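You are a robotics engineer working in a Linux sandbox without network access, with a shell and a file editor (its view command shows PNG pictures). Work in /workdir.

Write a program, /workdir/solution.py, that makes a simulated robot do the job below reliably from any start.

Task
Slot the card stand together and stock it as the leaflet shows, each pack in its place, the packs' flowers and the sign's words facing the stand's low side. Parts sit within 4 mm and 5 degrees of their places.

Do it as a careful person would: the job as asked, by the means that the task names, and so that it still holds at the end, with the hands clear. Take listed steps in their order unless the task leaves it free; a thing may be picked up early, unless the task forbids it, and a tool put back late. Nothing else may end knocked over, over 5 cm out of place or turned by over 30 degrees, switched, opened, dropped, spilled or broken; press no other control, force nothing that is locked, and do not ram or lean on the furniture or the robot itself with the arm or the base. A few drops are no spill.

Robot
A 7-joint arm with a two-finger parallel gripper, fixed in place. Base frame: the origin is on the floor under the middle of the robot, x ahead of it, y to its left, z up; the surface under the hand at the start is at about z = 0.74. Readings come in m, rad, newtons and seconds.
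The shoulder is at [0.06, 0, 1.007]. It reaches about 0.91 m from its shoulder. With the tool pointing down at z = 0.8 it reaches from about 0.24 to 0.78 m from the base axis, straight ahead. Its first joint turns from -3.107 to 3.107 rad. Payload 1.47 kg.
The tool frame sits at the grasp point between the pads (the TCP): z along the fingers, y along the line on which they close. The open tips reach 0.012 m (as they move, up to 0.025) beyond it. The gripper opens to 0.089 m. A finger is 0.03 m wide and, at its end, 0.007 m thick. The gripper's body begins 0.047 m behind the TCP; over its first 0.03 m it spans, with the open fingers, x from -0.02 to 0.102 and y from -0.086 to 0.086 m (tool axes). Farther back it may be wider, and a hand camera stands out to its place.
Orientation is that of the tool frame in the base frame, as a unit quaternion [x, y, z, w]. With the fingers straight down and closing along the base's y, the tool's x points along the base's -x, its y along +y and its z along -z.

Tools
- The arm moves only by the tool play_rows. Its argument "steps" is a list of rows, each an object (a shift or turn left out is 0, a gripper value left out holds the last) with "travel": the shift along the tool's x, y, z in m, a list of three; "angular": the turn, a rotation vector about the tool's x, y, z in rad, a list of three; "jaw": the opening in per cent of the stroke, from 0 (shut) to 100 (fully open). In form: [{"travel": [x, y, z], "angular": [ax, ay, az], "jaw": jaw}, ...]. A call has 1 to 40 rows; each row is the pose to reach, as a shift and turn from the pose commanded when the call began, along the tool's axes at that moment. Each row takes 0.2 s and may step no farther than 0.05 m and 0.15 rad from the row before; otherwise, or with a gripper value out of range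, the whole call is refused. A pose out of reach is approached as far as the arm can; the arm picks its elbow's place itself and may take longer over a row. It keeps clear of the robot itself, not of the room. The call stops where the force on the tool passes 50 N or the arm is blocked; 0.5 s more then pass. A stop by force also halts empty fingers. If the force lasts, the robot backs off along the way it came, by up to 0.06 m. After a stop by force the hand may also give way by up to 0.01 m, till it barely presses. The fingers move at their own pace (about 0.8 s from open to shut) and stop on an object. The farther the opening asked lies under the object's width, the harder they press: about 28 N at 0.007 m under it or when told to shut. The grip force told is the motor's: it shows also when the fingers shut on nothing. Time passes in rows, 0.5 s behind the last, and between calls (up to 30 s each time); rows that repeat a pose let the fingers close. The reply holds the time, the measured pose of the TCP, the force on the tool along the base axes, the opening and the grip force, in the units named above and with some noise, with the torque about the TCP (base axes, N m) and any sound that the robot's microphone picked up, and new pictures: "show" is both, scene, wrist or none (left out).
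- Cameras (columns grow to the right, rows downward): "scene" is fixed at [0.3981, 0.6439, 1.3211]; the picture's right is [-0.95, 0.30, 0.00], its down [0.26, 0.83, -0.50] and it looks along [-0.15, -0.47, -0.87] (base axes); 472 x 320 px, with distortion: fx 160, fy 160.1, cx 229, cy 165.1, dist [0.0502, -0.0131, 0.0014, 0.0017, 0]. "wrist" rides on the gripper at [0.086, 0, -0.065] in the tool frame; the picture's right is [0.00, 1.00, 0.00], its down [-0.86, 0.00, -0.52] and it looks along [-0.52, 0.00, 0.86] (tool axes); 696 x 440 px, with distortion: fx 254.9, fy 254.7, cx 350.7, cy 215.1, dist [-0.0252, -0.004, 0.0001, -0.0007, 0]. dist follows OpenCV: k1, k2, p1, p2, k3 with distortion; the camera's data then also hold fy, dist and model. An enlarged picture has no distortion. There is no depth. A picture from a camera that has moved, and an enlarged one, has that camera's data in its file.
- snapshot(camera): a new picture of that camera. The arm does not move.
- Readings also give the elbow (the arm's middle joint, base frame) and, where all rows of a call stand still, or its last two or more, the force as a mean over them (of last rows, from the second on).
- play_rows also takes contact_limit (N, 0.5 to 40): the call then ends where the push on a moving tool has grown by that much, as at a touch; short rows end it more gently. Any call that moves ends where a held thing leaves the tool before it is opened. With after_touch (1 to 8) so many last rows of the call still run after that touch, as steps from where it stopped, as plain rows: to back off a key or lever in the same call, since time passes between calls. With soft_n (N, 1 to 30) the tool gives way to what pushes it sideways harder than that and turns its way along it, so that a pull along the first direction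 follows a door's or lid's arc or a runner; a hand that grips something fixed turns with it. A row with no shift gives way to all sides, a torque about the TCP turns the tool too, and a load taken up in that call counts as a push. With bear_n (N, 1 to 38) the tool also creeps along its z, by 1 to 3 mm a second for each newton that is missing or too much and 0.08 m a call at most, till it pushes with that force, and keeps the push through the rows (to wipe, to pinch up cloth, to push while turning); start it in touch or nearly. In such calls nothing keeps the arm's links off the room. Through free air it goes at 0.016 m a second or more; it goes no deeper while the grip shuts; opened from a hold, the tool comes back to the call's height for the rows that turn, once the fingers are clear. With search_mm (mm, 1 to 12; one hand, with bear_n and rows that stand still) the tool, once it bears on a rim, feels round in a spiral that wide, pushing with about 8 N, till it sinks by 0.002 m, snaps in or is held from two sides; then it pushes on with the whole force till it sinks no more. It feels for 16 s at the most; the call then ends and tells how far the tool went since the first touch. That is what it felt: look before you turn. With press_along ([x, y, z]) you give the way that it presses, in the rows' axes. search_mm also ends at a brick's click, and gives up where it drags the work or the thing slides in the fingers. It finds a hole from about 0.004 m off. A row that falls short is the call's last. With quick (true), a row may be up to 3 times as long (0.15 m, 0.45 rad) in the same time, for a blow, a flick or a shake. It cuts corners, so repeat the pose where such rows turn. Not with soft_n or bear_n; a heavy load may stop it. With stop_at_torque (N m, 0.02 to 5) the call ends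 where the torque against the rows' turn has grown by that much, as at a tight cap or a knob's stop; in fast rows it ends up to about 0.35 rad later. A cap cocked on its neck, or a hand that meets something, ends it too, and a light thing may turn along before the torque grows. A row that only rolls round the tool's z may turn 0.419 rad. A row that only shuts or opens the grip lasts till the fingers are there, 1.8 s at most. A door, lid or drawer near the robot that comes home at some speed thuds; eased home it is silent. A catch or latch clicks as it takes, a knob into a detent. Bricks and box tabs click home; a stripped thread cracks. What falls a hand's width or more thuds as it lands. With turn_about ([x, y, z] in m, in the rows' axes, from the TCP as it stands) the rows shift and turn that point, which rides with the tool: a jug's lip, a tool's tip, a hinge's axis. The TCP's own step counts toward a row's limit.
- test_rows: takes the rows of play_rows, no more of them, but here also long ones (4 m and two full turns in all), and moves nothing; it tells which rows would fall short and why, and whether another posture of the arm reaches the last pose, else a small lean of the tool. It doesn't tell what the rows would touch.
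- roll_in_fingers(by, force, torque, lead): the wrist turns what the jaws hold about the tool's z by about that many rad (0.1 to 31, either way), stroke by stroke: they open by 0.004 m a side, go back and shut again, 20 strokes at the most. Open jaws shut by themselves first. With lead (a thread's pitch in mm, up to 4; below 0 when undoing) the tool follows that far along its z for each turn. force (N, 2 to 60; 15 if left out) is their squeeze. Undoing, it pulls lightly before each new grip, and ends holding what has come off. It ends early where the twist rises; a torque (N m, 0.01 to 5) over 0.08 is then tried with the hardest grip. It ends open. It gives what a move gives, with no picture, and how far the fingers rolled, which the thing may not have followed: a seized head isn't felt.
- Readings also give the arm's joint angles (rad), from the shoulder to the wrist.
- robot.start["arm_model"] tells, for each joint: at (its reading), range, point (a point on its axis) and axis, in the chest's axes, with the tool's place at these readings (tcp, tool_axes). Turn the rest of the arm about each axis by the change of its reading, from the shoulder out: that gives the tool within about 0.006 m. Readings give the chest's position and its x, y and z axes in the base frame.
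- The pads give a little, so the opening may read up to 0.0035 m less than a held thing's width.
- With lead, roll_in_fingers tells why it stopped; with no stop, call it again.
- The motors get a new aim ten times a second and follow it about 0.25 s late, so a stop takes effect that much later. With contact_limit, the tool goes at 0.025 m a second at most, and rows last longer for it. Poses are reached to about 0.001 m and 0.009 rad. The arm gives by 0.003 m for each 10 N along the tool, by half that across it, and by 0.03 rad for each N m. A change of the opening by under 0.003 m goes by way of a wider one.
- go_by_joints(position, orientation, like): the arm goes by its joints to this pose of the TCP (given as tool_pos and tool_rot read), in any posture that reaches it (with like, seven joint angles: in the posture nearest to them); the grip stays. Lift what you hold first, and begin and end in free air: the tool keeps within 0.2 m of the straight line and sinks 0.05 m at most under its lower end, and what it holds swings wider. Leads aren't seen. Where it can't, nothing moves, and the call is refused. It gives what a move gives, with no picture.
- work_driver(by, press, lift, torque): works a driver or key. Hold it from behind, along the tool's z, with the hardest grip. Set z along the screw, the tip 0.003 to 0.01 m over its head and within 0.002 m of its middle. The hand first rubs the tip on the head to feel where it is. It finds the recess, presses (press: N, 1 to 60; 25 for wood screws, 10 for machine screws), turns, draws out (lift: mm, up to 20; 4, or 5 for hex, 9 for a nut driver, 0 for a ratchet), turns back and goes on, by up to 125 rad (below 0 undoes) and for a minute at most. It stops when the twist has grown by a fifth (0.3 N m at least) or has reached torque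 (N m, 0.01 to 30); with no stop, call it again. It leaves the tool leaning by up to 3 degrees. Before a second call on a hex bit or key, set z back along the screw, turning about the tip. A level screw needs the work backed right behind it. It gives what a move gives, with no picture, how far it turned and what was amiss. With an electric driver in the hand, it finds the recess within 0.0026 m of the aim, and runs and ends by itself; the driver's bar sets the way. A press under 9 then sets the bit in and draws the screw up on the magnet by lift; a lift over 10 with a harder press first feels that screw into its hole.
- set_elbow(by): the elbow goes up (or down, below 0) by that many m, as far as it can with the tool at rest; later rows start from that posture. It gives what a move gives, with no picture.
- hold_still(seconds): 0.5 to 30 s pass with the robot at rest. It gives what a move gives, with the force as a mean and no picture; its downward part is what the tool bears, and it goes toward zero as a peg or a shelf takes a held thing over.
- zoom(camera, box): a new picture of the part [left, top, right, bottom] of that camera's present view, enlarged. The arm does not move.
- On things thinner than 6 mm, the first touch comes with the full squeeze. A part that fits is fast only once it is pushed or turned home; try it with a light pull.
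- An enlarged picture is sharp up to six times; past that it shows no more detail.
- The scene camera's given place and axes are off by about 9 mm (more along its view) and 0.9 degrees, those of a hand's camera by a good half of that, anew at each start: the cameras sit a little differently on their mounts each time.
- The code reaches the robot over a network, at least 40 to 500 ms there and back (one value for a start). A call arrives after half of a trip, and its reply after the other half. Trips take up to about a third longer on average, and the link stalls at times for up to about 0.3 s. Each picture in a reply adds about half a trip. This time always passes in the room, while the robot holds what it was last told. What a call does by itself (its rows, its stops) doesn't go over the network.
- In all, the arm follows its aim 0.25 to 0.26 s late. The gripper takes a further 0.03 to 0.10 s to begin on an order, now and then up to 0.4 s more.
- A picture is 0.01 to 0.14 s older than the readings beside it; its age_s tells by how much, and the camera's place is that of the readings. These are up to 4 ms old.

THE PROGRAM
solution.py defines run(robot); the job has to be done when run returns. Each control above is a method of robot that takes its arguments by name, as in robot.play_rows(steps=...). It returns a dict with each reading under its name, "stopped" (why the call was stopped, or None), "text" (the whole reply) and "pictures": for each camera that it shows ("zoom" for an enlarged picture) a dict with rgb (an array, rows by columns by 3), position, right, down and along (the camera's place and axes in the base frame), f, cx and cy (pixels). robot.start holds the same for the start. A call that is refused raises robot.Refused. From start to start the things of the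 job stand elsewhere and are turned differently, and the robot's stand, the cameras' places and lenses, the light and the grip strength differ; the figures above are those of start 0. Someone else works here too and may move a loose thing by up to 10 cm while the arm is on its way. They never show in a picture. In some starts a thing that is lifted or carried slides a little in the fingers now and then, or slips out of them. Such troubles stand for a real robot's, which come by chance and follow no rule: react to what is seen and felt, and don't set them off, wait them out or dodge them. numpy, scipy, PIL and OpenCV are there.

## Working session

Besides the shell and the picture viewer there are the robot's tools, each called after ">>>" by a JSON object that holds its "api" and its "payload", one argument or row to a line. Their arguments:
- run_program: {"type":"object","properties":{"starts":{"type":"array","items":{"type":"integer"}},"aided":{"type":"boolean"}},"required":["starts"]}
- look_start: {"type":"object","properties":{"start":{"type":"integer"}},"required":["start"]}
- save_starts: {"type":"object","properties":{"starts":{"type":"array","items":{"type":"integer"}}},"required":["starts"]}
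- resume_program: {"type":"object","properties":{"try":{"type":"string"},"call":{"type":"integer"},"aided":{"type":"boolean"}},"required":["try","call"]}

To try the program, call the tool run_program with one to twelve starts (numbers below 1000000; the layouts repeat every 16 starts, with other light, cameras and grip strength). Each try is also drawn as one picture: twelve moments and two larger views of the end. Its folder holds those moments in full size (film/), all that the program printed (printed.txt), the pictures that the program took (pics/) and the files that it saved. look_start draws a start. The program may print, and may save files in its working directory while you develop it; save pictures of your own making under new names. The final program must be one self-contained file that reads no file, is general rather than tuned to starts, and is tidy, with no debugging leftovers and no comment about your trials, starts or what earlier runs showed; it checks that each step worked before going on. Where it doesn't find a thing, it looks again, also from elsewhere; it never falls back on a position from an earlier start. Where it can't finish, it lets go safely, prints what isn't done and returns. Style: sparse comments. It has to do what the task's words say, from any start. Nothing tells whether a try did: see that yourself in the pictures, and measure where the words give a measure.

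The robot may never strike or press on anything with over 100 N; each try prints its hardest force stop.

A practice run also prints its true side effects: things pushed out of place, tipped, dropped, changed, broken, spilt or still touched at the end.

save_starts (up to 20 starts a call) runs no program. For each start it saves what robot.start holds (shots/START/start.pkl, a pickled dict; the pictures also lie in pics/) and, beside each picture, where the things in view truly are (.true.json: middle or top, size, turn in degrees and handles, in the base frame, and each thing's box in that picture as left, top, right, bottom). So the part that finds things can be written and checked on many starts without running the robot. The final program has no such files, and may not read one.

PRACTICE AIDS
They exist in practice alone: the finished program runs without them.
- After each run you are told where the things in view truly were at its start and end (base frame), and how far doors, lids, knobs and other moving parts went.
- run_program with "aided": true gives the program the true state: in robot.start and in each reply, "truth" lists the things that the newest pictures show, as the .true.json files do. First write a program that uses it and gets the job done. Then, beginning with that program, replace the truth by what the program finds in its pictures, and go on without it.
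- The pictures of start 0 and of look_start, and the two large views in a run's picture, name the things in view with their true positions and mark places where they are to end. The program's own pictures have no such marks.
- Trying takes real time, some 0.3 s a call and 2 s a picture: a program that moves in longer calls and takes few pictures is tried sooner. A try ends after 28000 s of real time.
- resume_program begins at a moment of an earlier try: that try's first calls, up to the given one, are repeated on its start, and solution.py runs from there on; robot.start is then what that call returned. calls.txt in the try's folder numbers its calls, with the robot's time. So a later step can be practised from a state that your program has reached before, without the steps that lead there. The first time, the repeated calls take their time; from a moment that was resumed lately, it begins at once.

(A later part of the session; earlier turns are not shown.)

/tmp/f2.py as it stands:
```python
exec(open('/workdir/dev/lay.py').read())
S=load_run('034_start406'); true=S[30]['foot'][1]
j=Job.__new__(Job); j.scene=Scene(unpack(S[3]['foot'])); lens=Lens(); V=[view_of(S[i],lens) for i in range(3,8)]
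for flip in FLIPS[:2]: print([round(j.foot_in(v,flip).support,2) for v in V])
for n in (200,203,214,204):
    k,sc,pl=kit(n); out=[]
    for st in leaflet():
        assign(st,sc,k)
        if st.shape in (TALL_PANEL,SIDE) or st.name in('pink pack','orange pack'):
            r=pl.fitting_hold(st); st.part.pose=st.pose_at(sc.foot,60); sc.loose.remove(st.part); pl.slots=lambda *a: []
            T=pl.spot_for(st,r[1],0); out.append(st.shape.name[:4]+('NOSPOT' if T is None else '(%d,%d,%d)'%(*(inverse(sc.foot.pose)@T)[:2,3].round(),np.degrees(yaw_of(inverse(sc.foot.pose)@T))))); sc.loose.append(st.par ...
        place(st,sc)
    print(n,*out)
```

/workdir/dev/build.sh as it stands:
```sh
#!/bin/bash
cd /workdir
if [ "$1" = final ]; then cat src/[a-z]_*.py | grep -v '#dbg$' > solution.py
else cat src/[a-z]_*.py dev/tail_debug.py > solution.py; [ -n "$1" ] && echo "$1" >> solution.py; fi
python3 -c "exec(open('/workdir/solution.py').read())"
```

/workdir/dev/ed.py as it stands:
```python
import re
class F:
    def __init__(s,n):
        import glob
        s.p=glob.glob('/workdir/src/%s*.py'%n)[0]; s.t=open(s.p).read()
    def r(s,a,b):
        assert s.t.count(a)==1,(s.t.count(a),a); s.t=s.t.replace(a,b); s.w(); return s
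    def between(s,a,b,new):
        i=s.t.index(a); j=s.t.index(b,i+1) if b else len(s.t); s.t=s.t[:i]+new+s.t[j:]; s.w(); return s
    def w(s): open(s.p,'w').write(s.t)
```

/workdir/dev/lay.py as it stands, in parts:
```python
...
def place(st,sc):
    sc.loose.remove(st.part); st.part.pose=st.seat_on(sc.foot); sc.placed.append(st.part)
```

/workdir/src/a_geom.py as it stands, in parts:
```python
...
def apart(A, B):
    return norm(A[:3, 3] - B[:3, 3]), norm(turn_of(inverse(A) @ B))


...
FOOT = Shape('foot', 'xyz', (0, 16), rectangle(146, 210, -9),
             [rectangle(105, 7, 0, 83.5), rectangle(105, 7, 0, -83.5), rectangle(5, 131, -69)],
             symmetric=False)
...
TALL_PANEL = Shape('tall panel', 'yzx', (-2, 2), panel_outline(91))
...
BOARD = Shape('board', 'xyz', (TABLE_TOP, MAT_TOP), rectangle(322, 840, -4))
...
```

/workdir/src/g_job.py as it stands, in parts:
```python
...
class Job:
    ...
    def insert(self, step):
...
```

```bash
cd /workdir && python3 - <<'E'
import sys; sys.path.insert(0,'dev')
from ed import F
f=F('f')
f.r('''            turn, ample = apart(corner @ rest, body.pose)[1], max(36, 1.3 * height)
''','''            turn = apart(corner @ rest, body.pose)[1]
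''').r('''                    ranked.append((0.06 * way + 4 * turn - min(least, ample), T))
''','''                    # a tall panel that toppled behind the stand would be out of the hand's reach
                    hemmed_in = shape is TALL_PANEL and place[0] + BOARD.low[0] > FOOT.high[0]
                    ranked.append((0.06 * way + 4 * turn + 100 * hemmed_in - min(least, 36), T))
''')
E
python3 /tmp/f2.py | tail -4; sed -n '/^front tall/,/^middle tall/p' runs/034_start400/log.txt | cut -c1-150; sed -n '/^middle tall/,/^back tall/p' runs/034_start400/log.txt | head -8 | cut -c1-150;  sed -n '163,170p' runs/034_start400/replies.txt | cut -c1-260
```

```text
200 side(3,140,0) side(101,-42,90) tall(-109,0,0) tall(-109,0,0) tall(-109,0,0) pack(-25,154,90) pack(-53,-182,0)
203 side(3,140,0) side(101,-42,90) tall(-109,0,0) tall(-109,0,0) tall(-109,0,0) pack(-25,154,90) pack(-53,-182,0)
214 side(3,140,0) side(101,-42,90) tall(3,140,-90) tall(3,140,-90) tall(-109,0,0) pack(-25,154,90) pack(-53,-182,0)
204 side(3,140,0) side(101,-42,90) tall(-109,0,0) tall(-109,0,0) tall(-109,0,0) pack(-25,154,90) pack(-53,-182,0)
front tall panel 284.9 call 154
  hold True 4.0 18.0 [ -0.   -10.59  95.71] [-113.44 -113.44  -25.15] lean 25
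  look 0.95 [-0.19  0.51 -0.01] [ 0.02 -0.04 -0.01]
  gap 4.0 4.0 [-0.2, -0.8, -0.5] [-0.23 -0.87 -1.19] [-0.29 -0.01 -0.36]
FAKE (0.0, 0, -18.167262379698148)
!! front tall panel: fake slide call 163 pic 60
  foot 0.0 [0. 0. 0.] [ 0.  0. -0.]
  foot 0.96 [ 0.52 -0.19  0.04] [ 0.    0.   -0.03]
  spot [ 49.69 280.28   1.38] [0.   0.   0.07]
!! front tall panel: it slipped out of the fingers call 169 pic 62
  foot 0.85 [-0.48  0.07  0.  ] [ 0.    0.   -0.09]
  board 0.79 [-0.33 -0.1   0.07] [ 0.  0. -0.]
  foot 0.96 [ 0.01 -0.4   0.34] [ 0.    0.   -0.06]
  stray 0.96 [ 68.71 249.19  56.48] [-0.45 -0.    0.89]
  seen 0.97 [ 61.61 249.18  -5.7 ] [-0.14 26.63  0.19]
  seen 0.98 [ 61.66 249.35  -5.87] [-0.07 26.72  0.17]
  seen 0.97 [ 61.64 249.31  -5.71] [-0.02 26.63  0.21]
orient tall panel [0.99, 0.986, 0.732, 0.732]
hues []
  hold False 4 16 [  -0.   -101.11   54.03] [-100.84 -100.84  -41.77] lean 51
  gap 3.9 4 [0.4, 1.6, 0.2] [0.08 0.08 1.07] [-0.14 -0.04 -0.06]
  spot [101.17   0.83  -1.5 ] [0.   0.   0.22]
  set [0.7  0.95 0.11] [ 0.28 -0.07 -0.1 ] [-0.1, 0.2, 0.7]
  seen 0.97 [113.95   1.32 -22.64] [-0.02  0.13  0.14]
  seen 0.97 [114.44   1.52 -23.16] [0.02 0.04 0.15]
orient tall panel [0.98, 0.976, 0.729, 0.729]
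hues []
  hold True 4.0 18.0 [ -0.   -10.59  95.71] [-113.44 -113.44  -25.15] lean 25
  gap 3.7 4.0 [0.3, 0.0, -0.1] [-0.02  0.02  0.18] [-0.04  0.24  0.18]
  held 0.94 [ 0.15 -0.25 -0.07] [-0.09 -0.03 -0.  ]
  foot 0.94 [ 0.01  0.68 -0.09] [0.   0.   0.08]
  down 56.7 57 [0.0, -0.3, -0.9] None
  held 0.94 [ 0.02 -0.05 -0.02] [-0.   -0.01  0.02]
  foot 0.97 [ 0.17 -0.08 -0.28] [0.   0.   0.04]
  down -0.7 -3 [-0.2, -0.3, 2.0] None
  foot 0.95 [-0.04 -0.14  0.09] [ 0.    0.   -0.04]
  seen 0.95 [ 0.12  0.33 -0.36] [ 0.06 -0.07  0.09]
hues []
  foot 0.98 [0.25 0.04 0.06] [0.   0.   0.04]
review side 0.96 [ 0.25  0.52 -0.01] [-0.01 -0.04 -0.05] 
review side 0.95 [ 0.18 -0.44 -0.16] [0.09 0.03 0.17] 
review shelf 0.92 [ 0.04 -0.17 -0.36] [-0.   -0.3   0.06] 
review shelf 0.93 [ 0.38 -0.1   0.  ] [0.06 0.61 0.03] 
review shelf 0.96 [ 0.4  -0.44  0.16] [ 0.11  0.13 -0.02] 
review tall panel 0.97 [ 0.49  0.3  -0.32] [ 0.04 -0.21  0.04] 
middle tall panel 465.4 call 233
middle tall panel 465.4 call 233
  hold True 4.0 18.0 [ -0.   -10.59  95.71] [-113.44 -113.44  -25.15] lean 25
  look 0.61 [-0.2   0.51  0.03] [ 0.    0.27 -0.13]
!! middle tall panel: it is not where it was call 235 pic 80
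  foot 0.9 [-0.46 -0.31  0.  ] [ 0.    0.   -0.02]
  seen 0.97 [ 72.97 280.73 -48.9 ] [-0.    3.48  0.16]
  seen 0.97 [ 73.43 280.7  -49.59] [-0.07  3.58  0.1 ]
  seen 0.97 [ 73.4  280.76 -49.52] [-0.02  3.59  0.11]
163 play_rows ['advance', '_new_insert'] 3 {'clock': 300.3, 'tool_pos': [0.2602, 0.5974, 0.9003], 'force': [0.3, 0.7, -0.1], 'finger_gap': 0.004, 'grip_force': 25.3, 'joint angles': [0.836, 0.522, 0.358, 1.649, 0.305, 0.866, -1.41], 'stopped': None} []
164 play_rows ['complete', 'recover'] 3 {'clock': 301.5, 'tool_pos': [0.2603, 0.5974, 0.9004], 'force': [0.2, 0.3, -0.6], 'finger_gap': 0.004, 'grip_force': 25.4, 'joint angles': [0.836, 0.522, 0.358, 1.649, 0.305, 0.866, -1.41], 'stopped': None} []
165 zoom ['recover', 'find_stand', '_new_picture', 'picture'] 0 {'clock': None, 'tool_pos': None, 'force': None, 'finger_gap': None, 'grip_force': None, 'joint angles': None, 'stopped': None} []
166 play_rows ['find_stand', 'rise'] 3 {'clock': 303.1, 'tool_pos': [0.257, 0.597, 1.007], 'force': [0.1, 0.3, 0.6], 'finger_gap': 0.004, 'grip_force': 25.7, 'joint angles': [0.824, 0.428, 0.375, 1.482, 0.283, 1.112, -1.312], 'stopped': None} []
167 play_rows ['look_at', 'approach'] 22 {'clock': 308.2, 'tool_pos': [0.3731, 0.329, 1.114], 'force': [-0.3, 0.2, -0.9], 'finger_gap': 0.004, 'grip_force': 25.7, 'joint angles': [0.527, -0.312, 0.239, 2.016, 0.087, 1.15, -0.049], 'stopped': None} []
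168 zoom ['find_stand', 'look_at', '_new_picture', 'picture'] 0 {'clock': None, 'tool_pos': None, 'force': None, 'finger_gap': None, 'grip_force': None, 'joint angles': None, 'stopped': None} []
169 play_rows ['travel', 'approach'] 28 {'clock': 314.8, 'tool_pos': [0.2631, 0.5977, 0.9393], 'force': [-0.8, 0.4, -0.4], 'finger_gap': 0.0, 'grip_force': 19.8, 'joint angles': [0.838, 0.483, 0.347, 1.588, 0.309, 0.96, -1.377], 'stopped': 'stopped in row 28: 
170 play_rows ['complete', 'recover'] 3 {'clock': 316.1, 'tool_pos': [0.2631, 0.5977, 0.9393], 'force': [0.0, -0.7, -0.1], 'finger_gap': 0.0, 'grip_force': 20.5, 'joint angles': [0.838, 0.483, 0.347, 1.588, 0.309, 0.96, -1.377], 'stopped': None} []
```

```bash
cd /workdir && dev/build.sh "DROPS={'side':.15,'shelf':.08,'tall panel':.25,'low panel':.25,'divider':.1,'pack':.1,'sign':.25}; CAP=4300"
```

```text
(no output)
```

>>> {"api": "run_program", "payload": {
  "starts": [416,419,420,421,422,425,426,427,428,431],
  "aided": true
}}

```text
start 416: the program ran to its end; ended at 949 s after 512 calls; force stops 0; side effects: none; picture: runs/035_start416/film.png
truly, at the start (base frame, m): stepped side middle [0.571, 0.313, 0.819], turned 45.0 degrees; stepped side middle [0.603, 0.281, 0.819], turned -135.0 degrees; low panel middle [0.226, 0.58, 0.782], turned -45.0 degrees; tall panel middle [0.252, 0.606, 0.797], turned -45.0 degrees; tall panel middle [0.279, 0.632, 0.797], turned -45.0 degrees; tall panel middle [0.305, 0.658, 0.797], turned -45.0 degrees; stand shelf middle [0.189, 0.542, 0.761], turned -44.0 degrees; divider middle [0.429, 0.174, 0.782], turned 45.0 degrees; stand shelf middle [0.156, 0.51, 0.761], turned -47.0 degrees; divider middle [0.46, 0.142, 0.782], turned 45.0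 degrees; stand shelf middle [0.124, 0.477, 0.761], turned -44.0 degrees; divider middle [0.492, 0.11, 0.782], turned 45.0 degrees; pink card pack middle [0.721, 0.159, 0.804], turned -45.0 degrees; green card pack middle [0.692, 0.265, 0.804], turned -45.0 degrees; yellow card pack middle [0.682, 0.12, 0.804], turned -45.0 degrees; blue card pack middle [0.759, 0.198, 0.804], turned -45.0 degrees
truly, at the end (base frame, m): stepped side middle [0.356, 0.433, 0.82], turned 44.0 degrees; stepped side middle [0.473, 0.313, 0.82], turned 44.0 degrees; low panel middle [0.386, 0.346, 0.801], turned -46.0 degrees; tall panel middle [0.405, 0.364, 0.816], turned -46.0 degrees; tall panel middle [0.424, 0.382, 0.846], turned -46.0 degrees; tall panel middle [0.442, 0.4, 0.876], turned -46.0 degrees; divider middle [0.434, 0.391, 0.884], turned 45.0 degrees; pink card pack middle [0.368, 0.383, 0.856], turned -46.0 degrees; green card pack middle [0.424, 0.325, 0.856], turned -46.0 degrees; yellow card pack middle [0.387, 0.402, 0.886], turned -46.0 degrees; blue card pack middle [0.444, 0.343, 0.886], turned -46.0 degrees; purple card pack middle [0.406, 0.42, 0.916], turned -45.0 degrees; orange card pack middle [0.461, 0.361, 0.916], turned -46.0 degrees; card stand work board middle [0.412, 0.369, 0.755], turned -45.0 degrees; stand foot middle [0.408, 0.366, 0.758], turned -46.0 degrees; card stand leaflet middle [0.673, 0.564, 0.873], turned -47.0 degrees
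The stand is built and stocked.
real 1111 cpu 76

start 419: the program ran to its end; ended at 1554 s after 769 calls; force stops 0; side effects: none; picture: runs/035_start419/film.png
truly, at the start (base frame, m): stepped side middle [0.535, 0.349, 0.819], turned 45.0 degrees; stepped side middle [0.568, 0.316, 0.819], turned -135.0 degrees; low panel middle [0.191, 0.615, 0.782], turned -45.0 degrees; tall panel middle [0.217, 0.641, 0.797], turned -45.0 degrees; tall panel middle [0.243, 0.668, 0.797], turned -45.0 degrees; tall panel middle [0.269, 0.694, 0.797], turned -45.0 degrees; stand shelf middle [0.153, 0.578, 0.761], turned -44.0 degrees; divider middle [0.393, 0.209, 0.782], turned 45.0 degrees; stand shelf middle [0.121, 0.545, 0.761], turned -47.0 degrees; divider middle [0.425, 0.177, 0.782], turned 45.0 degrees; stand shelf middle [0.088, 0.513, 0.761], turned -44.0 degrees; divider middle [0.457, 0.146, 0.782], turned 45.0 degrees; pink card pack middle [0.685, 0.194, 0.804], turned -45.0 degrees; green card pack middle [0.657, 0.301, 0.804], turned -45.0 degrees; yellow card pack middle [0.646, 0.156, 0.804], turned -45.0 degrees; blue card pack middle [0.724, 0.233, 0.804], turned -45.0 degrees
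truly, at the end (base frame, m): stepped side middle [0.321, 0.468, 0.82], turned 45.0 degrees; stepped side middle [0.439, 0.349, 0.82], turned 45.0 degrees; low panel middle [0.353, 0.381, 0.801], turned -45.0 degrees; tall panel middle [0.371, 0.399, 0.816], turned -45.0 degrees; tall panel middle [0.389, 0.417, 0.846], turned -45.0 degrees; tall panel middle [0.408, 0.436, 0.876], turned -45.0 degrees; stand shelf middle [0.399, 0.427, 0.859], turned -45.0 degrees; divider middle [0.362, 0.391, 0.824], turned 45.0 degrees; stand shelf middle [0.38, 0.408, 0.829], turned -45.0 degrees; divider middle [0.38, 0.408, 0.854], turned 45.0 degrees; stand shelf middle [0.362, 0.39, 0.799], turned -45.0 degrees; divider middle [0.399, 0.427, 0.884], turned 45.0 degrees; pink card pack middle [0.334, 0.42, 0.856], turned -45.0 degrees; green card pack middle [0.391, 0.361, 0.856], turned -45.0 degrees; yellow card pack middle [0.352, 0.437, 0.886], turned -45.0 degrees; blue card pack middle [0.41, 0.38, 0.886], turned -45.0 degrees
pink pack: it has slid in the fingers
green pack: it has slid in the fingers
The stand is built and stocked.
real 1760 cpu 236

start 420: the program ran to its end; ended at 1714 s after 773 calls; force stops 0; side effects: none; picture: runs/035_start420/film.png
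truly, at the start (base frame, m): stepped side middle [0.606, 0.207, 0.819], turned 45.0 degrees; stepped side middle [0.639, 0.175, 0.819], turned -135.0 degrees; low panel middle [0.262, 0.474, 0.782], turned -45.0 degrees; tall panel middle [0.288, 0.5, 0.797], turned -45.0 degrees; tall panel middle [0.314, 0.526, 0.797], turned -45.0 degrees; tall panel middle [0.34, 0.552, 0.797], turned -45.0 degrees; stand shelf middle [0.224, 0.436, 0.761], turned -44.0 degrees; divider middle [0.464, 0.068, 0.782], turned 45.0 degrees; stand shelf middle [0.192, 0.404, 0.761], turned -47.0 degrees; divider middle [0.496, 0.036, 0.782], turned 45.0 degrees; stand shelf middle [0.159, 0.371, 0.761], turned -44.0 degrees; divider middle [0.528, 0.004, 0.782], turned 45.0 degrees; pink card pack middle [0.756, 0.053, 0.804], turned -45.0 degrees; green card pack middle [0.728, 0.159, 0.804], turned -45.0 degrees; yellow card pack middle [0.717, 0.014, 0.804], turned -45.0 degrees; blue card pack middle [0.795, 0.092, 0.804], turned -45.0 degrees
truly, at the end (base frame, m): stepped side middle [0.393, 0.326, 0.82], turned 44.0 degrees; stepped side middle [0.511, 0.206, 0.82], turned 44.0 degrees; low panel middle [0.424, 0.239, 0.801], turned -45.0 degrees; tall panel middle [0.443, 0.257, 0.816], turned -45.0 degrees; tall panel middle [0.462, 0.275, 0.846], turned -46.0 degrees; tall panel middle [0.48, 0.293, 0.876], turned -46.0 degrees; stand shelf middle [0.471, 0.284, 0.859], turned -45.0 degrees; divider middle [0.471, 0.283, 0.884], turned 45.0 degrees; pink card pack middle [0.406, 0.277, 0.856], turned -46.0 degrees; green card pack middle [0.462, 0.219, 0.856], turned -45.0 degrees; yellow card pack middle [0.424, 0.295, 0.886], turned -46.0 degrees; blue card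 pack middle [0.48, 0.236, 0.886], turned -46.0 degrees; purple card pack middle [0.444, 0.313, 0.916], turned -45.0 degrees; orange card pack middle [0.5, 0.254, 0.916], turned -46.0 degrees; card stand work board middle [0.447, 0.263, 0.755], turned -45.0 degrees; card stand leaflet middle [0.705, 0.445, 0.873], turned -51.0 degrees
The stand is built and stocked.
real 1935 cpu 279

start 421: the program ran to its end; ended at 2266 s after 968 calls; force stops 0; side effects: none; picture: runs/035_start421/film.png
truly, at the start (base frame, m): stepped side middle [0.571, 0.243, 0.819], turned 45.0 degrees; stepped side middle [0.603, 0.21, 0.819], turned -135.0 degrees; low panel middle [0.226, 0.509, 0.782], turned -45.0 degrees; tall panel middle [0.252, 0.535, 0.797], turned -45.0 degrees; tall panel middle [0.279, 0.561, 0.797], turned -45.0 degrees; tall panel middle [0.305, 0.588, 0.797], turned -45.0 degrees; stand shelf middle [0.189, 0.472, 0.761], turned -44.0 degrees; divider middle [0.429, 0.103, 0.782], turned 45.0 degrees; stand shelf middle [0.156, 0.439, 0.761], turned -47.0 degrees; divider middle [0.46, 0.071, 0.782], turned 45.0 degrees; stand shelf middle [0.124, 0.407, 0.761], turned -44.0 degrees; divider middle [0.492, 0.04, 0.782], turned 45.0 degrees; pink card pack middle [0.721, 0.088, 0.804], turned -45.0 degrees; green card pack middle [0.692, 0.194, 0.804], turned -45.0 degrees; yellow card pack middle [0.682, 0.049, 0.804], turned -45.0 degrees; blue card pack middle [0.759, 0.127, 0.804], turned -45.0 degrees
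truly, at the end (base frame, m): stepped side middle [0.357, 0.362, 0.82], turned 46.0 degrees; stepped side middle [0.477, 0.245, 0.82], turned 46.0 degrees; low panel middle [0.389, 0.276, 0.801], turned -44.0 degrees; tall panel middle [0.408, 0.294, 0.816], turned -44.0 degrees; tall panel middle [0.426, 0.313, 0.846], turned -44.0 degrees; tall panel middle [0.444, 0.331, 0.876], turned -44.0 degrees; divider middle [0.435, 0.322, 0.884], turned 46.0 degrees; pink card pack middle [0.37, 0.313, 0.856], turned -44.0 degrees; green card pack middle [0.428, 0.256, 0.856], turned -44.0 degrees; yellow card pack middle [0.387, 0.331, 0.886], turned -44.0 degrees; blue card pack middle [0.447, 0.273, 0.886], turned -44.0 degrees; purple card pack middle [0.407, 0.351, 0.916], turned -44.0 degrees; orange card pack middle [0.465, 0.295, 0.916], turned -44.0 degrees; stand sign middle [0.369, 0.254, 0.776], turned -44.0 degrees; card stand work board middle [0.412, 0.298, 0.755], turned -45.0 degrees; stand foot middle [0.411, 0.297, 0.758], turned -44.0 degrees
right side: it has slid in the fingers
middle tall panel: it has slid in the fingers
middle tall panel: it has slid in the fingers
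middle tall panel: it has slid in the fingers
back divider: it has slid in the fingers
yellow pack: it has slid in the fingers
purple pack: it has slid in the fingers
purple pack: it has slid in the fingers
The stand is built and stocked.
real 2531 cpu 271

start 422: the program ran to its end; ended at 796 s after 402 calls; force stops 0; side effects: none; picture: runs/035_start422/film.png
truly, at the start (base frame, m): stepped side middle [0.571, 0.384, 0.819], turned 45.0 degrees; stepped side middle [0.603, 0.351, 0.819], turned -135.0 degrees; low panel middle [0.226, 0.651, 0.782], turned -45.0 degrees; tall panel middle [0.252, 0.677, 0.797], turned -45.0 degrees; tall panel middle [0.279, 0.703, 0.797], turned -45.0 degrees; tall panel middle [0.305, 0.729, 0.797], turned -45.0 degrees; stand shelf middle [0.189, 0.613, 0.761], turned -44.0 degrees; divider middle [0.429, 0.245, 0.782], turned 45.0 degrees; stand shelf middle [0.156, 0.581, 0.761], turned -47.0 degrees; divider middle [0.46, 0.213, 0.782], turned 45.0 degrees; stand shelf middle [0.124, 0.548, 0.761], turned -44.0 degrees; divider middle [0.492, 0.181, 0.782], turned 45.0 degrees; pink card pack middle [0.721, 0.23, 0.804], turned -45.0 degrees; green card pack middle [0.692, 0.336, 0.804], turned -45.0 degrees; yellow card pack middle [0.682, 0.191, 0.804], turned -45.0 degrees; blue card pack middle [0.759, 0.269, 0.804], turned -45.0 degrees
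truly, at the end (base frame, m): stepped side middle [0.355, 0.503, 0.82], turned 45.0 degrees; stepped side middle [0.474, 0.385, 0.82], turned 45.0 degrees; low panel middle [0.226, 0.65, 0.782], turned -45.0 degrees; tall panel middle [0.405, 0.434, 0.816], turned -45.0 degrees; tall panel middle [0.424, 0.453, 0.846], turned -45.0 degrees; tall panel middle [0.443, 0.471, 0.876], turned -45.0 degrees; stand shelf middle [0.433, 0.462, 0.859], turned -45.0 degrees; divider middle [0.429, 0.245, 0.782], turned 45.0 degrees; stand shelf middle [0.415, 0.444, 0.829], turned -45.0 degrees; divider middle [0.46, 0.213, 0.782], turned 45.0 degrees; stand shelf middle [0.397, 0.425, 0.799], turned -45.0 degrees; divider middle [0.492, 0.181, 0.782], turned 45.0 degrees; pink card pack middle [0.721, 0.23, 0.804], turned -45.0 degrees; green card pack middle [0.692, 0.336, 0.804], turned -45.0 degrees; yellow card pack middle [0.682, 0.191, 0.804], turned -45.0 degrees; blue card pack middle [0.759, 0.269, 0.804], turned -45.0 degrees
left side: it has slid in the fingers
right side: the fingers did not close on it as planned
Stopped: zero-size array to reduction operation maximum which has no identity.
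Not done: low panel, front divider, middle divider, back divider, pink pack, green pack, yellow pack, blue pack, purple pack, orange pack, sign.
real 965 cpu 168

start 425: the program ran to its end; ended at 1167 s after 590 calls; force stops 0; side effects: none; picture: runs/035_start425/film.png
truly, at the start (base frame, m): stepped side middle [0.606, 0.207, 0.819], turned 45.0 degrees; stepped side middle [0.639, 0.175, 0.819], turned -135.0 degrees; low panel middle [0.262, 0.474, 0.782], turned -45.0 degrees; tall panel middle [0.288, 0.5, 0.797], turned -45.0 degrees; tall panel middle [0.314, 0.526, 0.797], turned -45.0 degrees; tall panel middle [0.34, 0.552, 0.797], turned -45.0 degrees; stand shelf middle [0.224, 0.436, 0.761], turned -44.0 degrees; divider middle [0.464, 0.068, 0.782], turned 45.0 degrees; stand shelf middle [0.192, 0.404, 0.761], turned -47.0 degrees; divider middle [0.496, 0.036, 0.782], turned 45.0 degrees; stand shelf middle [0.159, 0.371, 0.761], turned -44.0 degrees; divider middle [0.528, 0.004, 0.782], turned 45.0 degrees; pink card pack middle [0.756, 0.053, 0.804], turned -45.0 degrees; green card pack middle [0.728, 0.159, 0.804], turned -45.0 degrees; yellow card pack middle [0.717, 0.014, 0.804], turned -45.0 degrees; blue card pack middle [0.795, 0.092, 0.804], turned -45.0 degrees
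truly, at the end (base frame, m): stepped side middle [0.39, 0.328, 0.82], turned 45.0 degrees; stepped side middle [0.509, 0.208, 0.82], turned 45.0 degrees; low panel middle [0.422, 0.24, 0.801], turned -45.0 degrees; tall panel middle [0.441, 0.259, 0.816], turned -45.0 degrees; tall panel middle [0.459, 0.277, 0.846], turned -45.0 degrees; tall panel middle [0.477, 0.295, 0.876], turned -45.0 degrees; stand shelf middle [0.468, 0.286, 0.859], turned -45.0 degrees; stand shelf middle [0.45, 0.268, 0.829], turned -45.0 degrees; divider middle [0.468, 0.286, 0.884], turned 45.0 degrees; pink card pack middle [0.402, 0.28, 0.856], turned -45.0 degrees; green card pack middle [0.461, 0.222, 0.856], turned -45.0 degrees; yellow card pack middle [0.422, 0.297, 0.886], turned -45.0 degrees; blue card pack middle [0.478, 0.24, 0.886], turned -45.0 degrees; purple card pack middle [0.44, 0.316, 0.916], turned -45.0 degrees; orange card pack middle [0.497, 0.258, 0.916], turned -45.0 degrees; stand sign middle [0.401, 0.219, 0.776], turned -45.0 degrees
right side: it does not go in
back shelf: it has slid in the fingers
back tall panel: it has slid in the fingers
The stand is built and stocked.
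real 1394 cpu 60

start 426: the program ran to its end; ended at 1474 s after 739 calls; force stops 0; side effects: none; picture: runs/035_start426/film.png
truly, at the start (base frame, m): stepped side middle [0.525, -0.232, 0.819], turned 0.0 degrees; stepped side middle [0.525, -0.278, 0.819], turned -180.0 degrees; low panel middle [0.47, 0.2, 0.782], turned -90.0 degrees; tall panel middle [0.507, 0.2, 0.797], turned -90.0 degrees; tall panel middle [0.544, 0.2, 0.797], turned -90.0 degrees; tall panel middle [0.581, 0.2, 0.797], turned -90.0 degrees; stand shelf middle [0.417, 0.2, 0.761], turned -89.0 degrees; divider middle [0.326, -0.23, 0.782], turned 0.0 degrees; stand shelf middle [0.371, 0.2, 0.761], turned -92.0 degrees; divider middle [0.326, -0.275, 0.782], turned 0.0 degrees; stand shelf middle [0.325, 0.2, 0.761], turned -89.0 degrees; divider middle [0.326, -0.32, 0.782], turned 0.0 degrees; pink card pack middle [0.522, -0.447, 0.804], turned -90.0 degrees; green card pack middle [0.577, -0.352, 0.804], turned -90.0 degrees; yellow card pack middle [0.467, -0.447, 0.804], turned -90.0 degrees; blue card pack middle [0.577, -0.447, 0.804], turned -90.0 degrees
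truly, at the end (base frame, m): stepped side middle [0.459, 0.004, 0.82], turned 0.0 degrees; stepped side middle [0.458, -0.164, 0.82], turned 0.0 degrees; low panel middle [0.419, -0.08, 0.801], turned 90.0 degrees; tall panel middle [0.445, -0.081, 0.816], turned -90.0 degrees; tall panel middle [0.471, -0.08, 0.846], turned -90.0 degrees; tall panel middle [0.497, -0.081, 0.876], turned -90.0 degrees; stand shelf middle [0.485, -0.081, 0.859], turned -90.0 degrees; stand shelf middle [0.458, -0.08, 0.829], turned -90.0 degrees; stand shelf middle [0.433, -0.08, 0.799], turned -90.0 degrees; divider middle [0.484, -0.081, 0.884], turned 0.0 degrees; pink card pack middle [0.433, -0.039, 0.856], turned -90.0 degrees; green card pack middle [0.432, -0.123, 0.856], turned -90.0 degrees; yellow card pack middle [0.457, -0.04, 0.886], turned -90.0 degrees; blue card pack middle [0.457, -0.122, 0.886], turned -90.0 degrees; purple card pack middle [0.485, -0.04, 0.916], turned -90.0 degrees; orange card pack middle [0.484, -0.122, 0.916], turned -90.0 degrees
pink pack: it has slid in the fingers
orange pack: it has slid in the fingers
The stand is built and stocked.
real 1681 cpu 197

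start 427: the program ran to its end; ended at 1682 s after 757 calls; force stops 0; side effects: none; picture: runs/035_start427/film.png
truly, at the start (base frame, m): stepped side middle [0.525, -0.182, 0.819], turned 0.0 degrees; stepped side middle [0.525, -0.228, 0.819], turned -180.0 degrees; low panel middle [0.47, 0.25, 0.782], turned -90.0 degrees; tall panel middle [0.507, 0.25, 0.797], turned -90.0 degrees; tall panel middle [0.544, 0.25, 0.797], turned -90.0 degrees; tall panel middle [0.581, 0.25, 0.797], turned -90.0 degrees; stand shelf middle [0.417, 0.25, 0.761], turned -89.0 degrees; divider middle [0.326, -0.18, 0.782], turned 0.0 degrees; stand shelf middle [0.371, 0.25, 0.761], turned -92.0 degrees; divider middle [0.326, -0.225, 0.782], turned 0.0 degrees; stand shelf middle [0.325, 0.25, 0.761], turned -89.0 degrees; divider middle [0.326, -0.27, 0.782], turned 0.0 degrees; pink card pack middle [0.522, -0.397, 0.804], turned -90.0 degrees; green card pack middle [0.577, -0.302, 0.804], turned -90.0 degrees; yellow card pack middle [0.467, -0.397, 0.804], turned -90.0 degrees; blue card pack middle [0.577, -0.397, 0.804], turned -90.0 degrees
truly, at the end (base frame, m): stepped side middle [0.458, 0.054, 0.82], turned 0.0 degrees; stepped side middle [0.457, -0.114, 0.82], turned 0.0 degrees; low panel middle [0.419, -0.03, 0.801], turned -90.0 degrees; tall panel middle [0.444, -0.03, 0.816], turned -90.0 degrees; tall panel middle [0.471, -0.03, 0.846], turned -90.0 degrees; tall panel middle [0.497, -0.03, 0.876], turned -90.0 degrees; stand shelf middle [0.483, -0.03, 0.859], turned -90.0 degrees; stand shelf middle [0.458, -0.03, 0.829], turned -90.0 degrees; stand shelf middle [0.432, -0.03, 0.799], turned -90.0 degrees; divider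 middle [0.483, -0.03, 0.884], turned 0.0 degrees; pink card pack middle [0.431, 0.011, 0.856], turned -90.0 degrees; green card pack middle [0.433, -0.071, 0.856], turned -90.0 degrees; yellow card pack middle [0.457, 0.011, 0.886], turned -90.0 degrees; blue card pack middle [0.459, -0.071, 0.886], turned -91.0 degrees; purple card pack middle [0.484, 0.01, 0.916], turned -90.0 degrees; orange card pack middle [0.484, -0.072, 0.916], turned -91.0 degrees
front shelf: it has slid in the fingers
front divider: it has slid in the fingers
green pack: it has slid in the fingers
The stand is built and stocked.
real 1716 cpu 144

start 428: the program ran to its end; ended at 1536 s after 722 calls; force stops 0; side effects: none; picture: runs/035_start428/film.png
truly, at the start (base frame, m): stepped side middle [0.641, 0.172, 0.819], turned 45.0 degrees; stepped side middle [0.674, 0.139, 0.819], turned -135.0 degrees; low panel middle [0.297, 0.438, 0.782], turned -45.0 degrees; tall panel middle [0.323, 0.465, 0.797], turned -45.0 degrees; tall panel middle [0.349, 0.491, 0.797], turned -45.0 degrees; tall panel middle [0.375, 0.517, 0.797], turned -45.0 degrees; stand shelf middle [0.26, 0.401, 0.761], turned -44.0 degrees; divider middle [0.499, 0.033, 0.782], turned 45.0 degrees; stand shelf middle [0.227, 0.368, 0.761], turned -47.0 degrees; divider middle [0.531, 0.001, 0.782], turned 45.0 degrees; stand shelf middle [0.194, 0.336, 0.761], turned -44.0 degrees; divider middle [0.563, -0.031, 0.782], turned 45.0 degrees; pink card pack middle [0.791, 0.018, 0.804], turned -45.0 degrees; green card pack middle [0.763, 0.124, 0.804], turned -45.0 degrees; yellow card pack middle [0.752, -0.021, 0.804], turned -45.0 degrees; blue card pack middle [0.83, 0.057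, 0.804], turned -45.0 degrees
truly, at the end (base frame, m): stepped side middle [0.427, 0.292, 0.82], turned 45.0 degrees; stepped side middle [0.545, 0.172, 0.82], turned 45.0 degrees; low panel middle [0.458, 0.204, 0.801], turned -45.0 degrees; tall panel middle [0.477, 0.222, 0.816], turned -45.0 degrees; tall panel middle [0.495, 0.241, 0.846], turned -45.0 degrees; tall panel middle [0.514, 0.259, 0.876], turned -45.0 degrees; stand shelf middle [0.505, 0.25, 0.859], turned -45.0 degrees; divider middle [0.506, 0.249, 0.885], turned 45.0 degrees; pink card pack middle [0.439, 0.241, 0.856], turned -45.0 degrees; green card pack middle [0.497, 0.184, 0.856], turned -45.0 degrees; yellow card pack middle [0.457, 0.261, 0.886], turned -45.0 degrees; blue card pack middle [0.516, 0.203, 0.886], turned -45.0 degrees; purple card pack middle [0.478, 0.278, 0.916], turned -45.0 degrees; orange card pack middle [0.534, 0.22, 0.916], turned -45.0 degrees; stand sign middle [0.437, 0.183, 0.776], turned -45.0 degrees; card stand leaflet middle [0.746, 0.379, 0.873], turned -40.0 degrees
green pack: it has slid in the fingers
yellow pack: it has slid in the fingers
The stand is built and stocked.
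real 1749 cpu 178

start 431: the program ran to its end; ended at 1108 s after 537 calls; force stops 0; side effects: none; picture: runs/035_start431/film.png
truly, at the start (base frame, m): stepped side middle [0.535, 0.349, 0.819], turned 45.0 degrees; stepped side middle [0.568, 0.316, 0.819], turned -135.0 degrees; low panel middle [0.191, 0.615, 0.782], turned -45.0 degrees; tall panel middle [0.217, 0.641, 0.797], turned -45.0 degrees; tall panel middle [0.243, 0.668, 0.797], turned -45.0 degrees; tall panel middle [0.269, 0.694, 0.797], turned -45.0 degrees; stand shelf middle [0.153, 0.578, 0.761], turned -44.0 degrees; divider middle [0.393, 0.209, 0.782], turned 45.0 degrees; stand shelf middle [0.121, 0.545, 0.761], turned -47.0 degrees; divider middle [0.425, 0.177, 0.782], turned 45.0 degrees; stand shelf middle [0.088, 0.513, 0.761], turned -44.0 degrees; divider middle [0.457, 0.146, 0.782], turned 45.0 degrees; pink card pack middle [0.685, 0.194, 0.804], turned -45.0 degrees; green card pack middle [0.657, 0.301, 0.804], turned -45.0 degrees; yellow card pack middle [0.646, 0.156, 0.804], turned -45.0 degrees; blue card pack middle [0.724, 0.233, 0.804], turned -45.0 degrees
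truly, at the end (base frame, m): stepped side middle [0.32, 0.467, 0.82], turned 45.0 degrees; stepped side middle [0.439, 0.349, 0.82], turned 45.0 degrees; low panel middle [0.218, 0.408, 0.751], turned -56.0 degrees; tall panel middle [0.371, 0.399, 0.816], turned -45.0 degrees; tall panel middle [0.389, 0.417, 0.846], turned -45.0 degrees; tall panel middle [0.407, 0.436, 0.876], turned -45.0 degrees; stand shelf middle [0.398, 0.426, 0.859], turned -45.0 degrees; divider middle [0.393, 0.209, 0.782], turned 45.0 degrees; stand shelf middle [0.38, 0.408, 0.829], turned -45.0 degrees; divider middle [0.425, 0.177, 0.782], turned 45.0 degrees; stand shelf middle [0.361, 0.389, 0.799], turned -45.0 degrees; divider middle [0.457, 0.146, 0.782], turned 45.0 degrees; pink card pack middle [0.685, 0.194, 0.804], turned -45.0 degrees; green card pack middle [0.657, 0.301, 0.804], turned -45.0 degrees; yellow card pack middle [0.646, 0.156, 0.804], turned -45.0 degrees; blue card pack middle [0.724, 0.233, 0.804], turned -45.0 degrees
low panel: the fingers did not close on it as planned
low panel: the fingers did not close on it as planned
low panel: the fingers did not close on it as planned
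low panel: the fingers did not close on it as planned
low panel: the arm did not get there
low panel: the arm did not get there
low panel: the arm did not get there
low panel: the arm did not get there
low panel: the arm did not get there
low panel: the arm did not get there
low panel: the arm did not get there
low panel: the arm did not get there
Stopped: the low panel could not be put in its place.
Not done: low panel, front divider, middle divider, back divider, pink pack, green pack, yellow pack, blue pack, purple pack, orange pack, sign.
real 1345 cpu 269
```

```bash
cd /workdir && grep -c INJECT runs/035_*/log.txt | sed 's/.*start//;s/.log.txt//' | tr '\n' ' '; grep -c slipped runs/035_*/log.txt | sed 's/.*start//;s/.log.txt//' | tr '\n' ' '; echo; sed -n '/^low panel/,$p' runs/035_start422/log.txt | grep -v '\^\^\|~~' | cut -c1-150 | tail -22; echo; sed -n '/^low panel/,$p' runs/035_start431/log.txt | grep -v '^hues\|  foot\|  board\|^orient\|seen' | cut -c1-170 | head -44; sed -n '/^right side/,/^front shelf/p' runs/035_start425/log.txt | cut -c1-120 | head -30
```

```text
416:1 419:3 420:4 421:2 422:1 425:0 426:3 427:3 428:2 431:2 416:1 419:5 420:5 421:6 422:1 425:0 426:3 427:3 428:3 431:2 
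    stage()
  File "solution.py", line 2163, in work
    self.complete(step)
  File "solution.py", line 2241, in _new_complete
    try: _complete(self, step)
  File "solution.py", line 2120, in complete
    if self.advance(step):
  File "solution.py", line 2087, in advance
    self.pick(step, hold)
  File "solution.py", line 1893, in pick
    self.watch = Watch(seen, view, scene.bodies, hold.grip.axis)
  File "solution.py", line 719, in __init__
    self.misfit, _, _, hits = sighting.measure(body.pose, 1.0)
  File "solution.py", line 490, in measure
    misfit, contrast = view.nearest_edges(pixels, normals, window)
  File "solution.py", line 444, in nearest_edges
    half = np.ceil(reach.max() * 1.5) + 1
    return umr_maximum(a, axis, None, out, keepdims, initial, where)
ValueError: zero-size array to reduction operation maximum which has no identity

!! Not done: low panel, front divider, middle divider, back divider, pink pack, green pack, yellow pack, blue pack, purple pack, orange pack, sign. ca

low panel 683.7 call 354
  hold True 4.0 18.0 [-0.    0.   75.05] [127.28 127.28   0.  ] lean 0
  look 0.9 [0.07 0.02 0.03] [-0.02  0.02 -0.06]
  gap 4.1 4.0 [-0.2, 0.1, -0.5] [0.2  0.88 0.71] [0.09 0.1  0.18]
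    TRUE SLIP low panel [-0.64  1.56 -2.78] 1
INJECT 9 16
!! low panel: it slipped out of the fingers call 364 pic 121
  stray 0.85 [-106.23  119.8     9.51] [ 0.95  0.   -0.3 ]
  stray 0.76 [-107.15  119.95   12.77] [ 0.98  0.01 -0.19]
  hold False 61.25 73.25 [23.92 -9.83 30.62] [ 84.92 -35.18 -35.18] lean 48
  gap 0.1 61.25 [-0.9, 0.5, 5.4] [-0.16 -0.61 -2.96] [0.17 0.   0.22]
!! low panel: the fingers did not close on it as planned call 398 pic 130
  scoop [ 0.   15.26  5.55] [40. -0. -0.]
  hold False 4 23 [ -0.   117.74   8.72] [ 69.28  69.28 -69.28] lean 53
  gap 0.0 4 [-0.9, -0.2, 0.1] [ 0.76 -0.67 -0.73] [0.11 0.11 0.02]
!! low panel: the fingers did not close on it as planned call 418 pic 134
  scoop [  0.   -15.45   5.62] [-40.   0.   0.]
  hold False 4 23 [  0.   118.03   9.22] [ 69.28 -69.28  69.28] lean 53
  gap 0.3 4 [0.8, -0.3, 0.1] [ 0.23 -0.3   0.54] [-0.03  0.04  0.01]
!! low panel: the fingers did not close on it as planned call 437 pic 138
  scoop [-0.   11.51  4.19] [40.  0. -0.]
  hold False 4 23 [ -0.   112.58  -2.4 ] [ 69.28  69.28 -69.28] lean 53
  gap 0.0 4 [0.2, 0.3, 0.0] [ 1.29  0.17 -0.85] [-0.23  0.05  0.1 ]
!! low panel: the fingers did not close on it as planned call 455 pic 142
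  stray 0.91 [-117.64   95.2     9.45] [-0.96  0.   -0.3 ]
  stray 0.68 [-118.07   95.42   11.17] [-0.94  0.03 -0.33]
  hold False 61.25 73.25 [-14.86  70.1   30.63] [-52.38  90.73 -90.73] lean 34
  elbow [1.269, -0.574, -0.283, 2.927, 0.464, 0.271, -1.478] None [0.98 0.6  0.34] [ 0.07  0.12 -0.06]
  gap 61.0 61.25 [-0.5, 0.0, 0.2] [ 0.45 -0.46  1.56] [-0.12 -0.08 -0.23]
  spot [ 13.34 260.51 101.03] [90.   -0.13 -0.13]
!! low panel: the arm did not get there call 505 pic 155
  spot [ 87.19 260.09 100.82] [90.   -0.14 -0.14]
!! low panel: the arm did not get there call 509 pic 156
  spot [ 13.57 360.25 100.67] [90.   -0.14 -0.14]
!! low panel: the arm did not get there call 513 pic 157
  spot [ 50.75 360.02 100.62] [90.   -0.15 -0.15]
!! low panel: the arm did not get there call 517 pic 158
  spot [124.42 259.76 100.55] [90.   -0.15 -0.15]
!! low panel: the arm did not get there call 521 pic 159
  spot [ 87.79 359.85 100.52] [90.   -0.15 -0.15]
!! low panel: the arm did not get there call 525 pic 160
  spot [124.78 359.76 100.5 ] [90.   -0.15 -0.15]
!! low panel: the arm did not get there call 529 pic 161
  spot [-45.2  189.37  98.5 ] [ 84.88 -35.33 -35.33]
right side 140.7 call 70
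  hold True 6.0 20.0 [ 26.     0.   114.17] [180.   0.   0.] lean 0
  look 0.97 [-0.17 -0.2  -0.02] [-0.06 -0.04 -0.2 ]
  gap 6.0 6.0 [-0.1, 0.9, 0.4] [-0.8   1.18  0.07] [ 0.34 -0.2  -0.12]
    TRUE SLIP stepped side [ 1.35 -0.08 -7.46] 4
  watch 7 0.71
  held 0.67 [ 0.08 -0.07  0.11] [ 0.02 -0.11 -0.09]
  foot 0.97 [-0.01  0.78 -0.2 ] [0. 0. 0.]
  down 20.7 21 [1.1, -0.3, -0.1] None
    TRUE SLIP stepped side [ 1.46 -0.08 -6.8 ] 4
  watch 7 0.43
  held 0.64 [ 0.02  0.09 -0.02] [ 0.07 -0.05 -0.01]
  foot 0.97 [ 0.02 -0.07 -0.07] [0.   0.   0.01]
  stuck 17.9
  down 17.9 -3 [0.4, 0.3, 1.2] stop
  held 0.7 [ 0.03 -0.05 -0.03] [-0.01 -0.04 -0.03]
  foot 0.96 [ 0.03  0.36 -0.06] [0.   0.   0.03]
  stuck 18.6
  down 18.3 -3 [0.3, -0.9, 1.0] stop
    TRUE SLIP stepped side [ 1.82  0.59 -7.74] 4
  watch 7 0.43
  held 0.71 [ 0.03  0.04 -0.06] [ 0.01 -0.03  0.02]
  foot 0.96 [-0.1  -0.28  0.19] [0.   0.   0.02]
  stuck 17.9
  down 18.0 -3 [0.3, -0.7, 0.3] stop
    TRUE SLIP stepped side [ 0.84 -0.15 -7.67] 4
  watch 7 0.43
  held 0.72 [-0.1  -0.18  0.06] [-0.08  0.02 -0.05]
  foot 0.96 [ 0.12  1.62 -0.02] [ 0.  0. -0.]
  stuck 17.8
```

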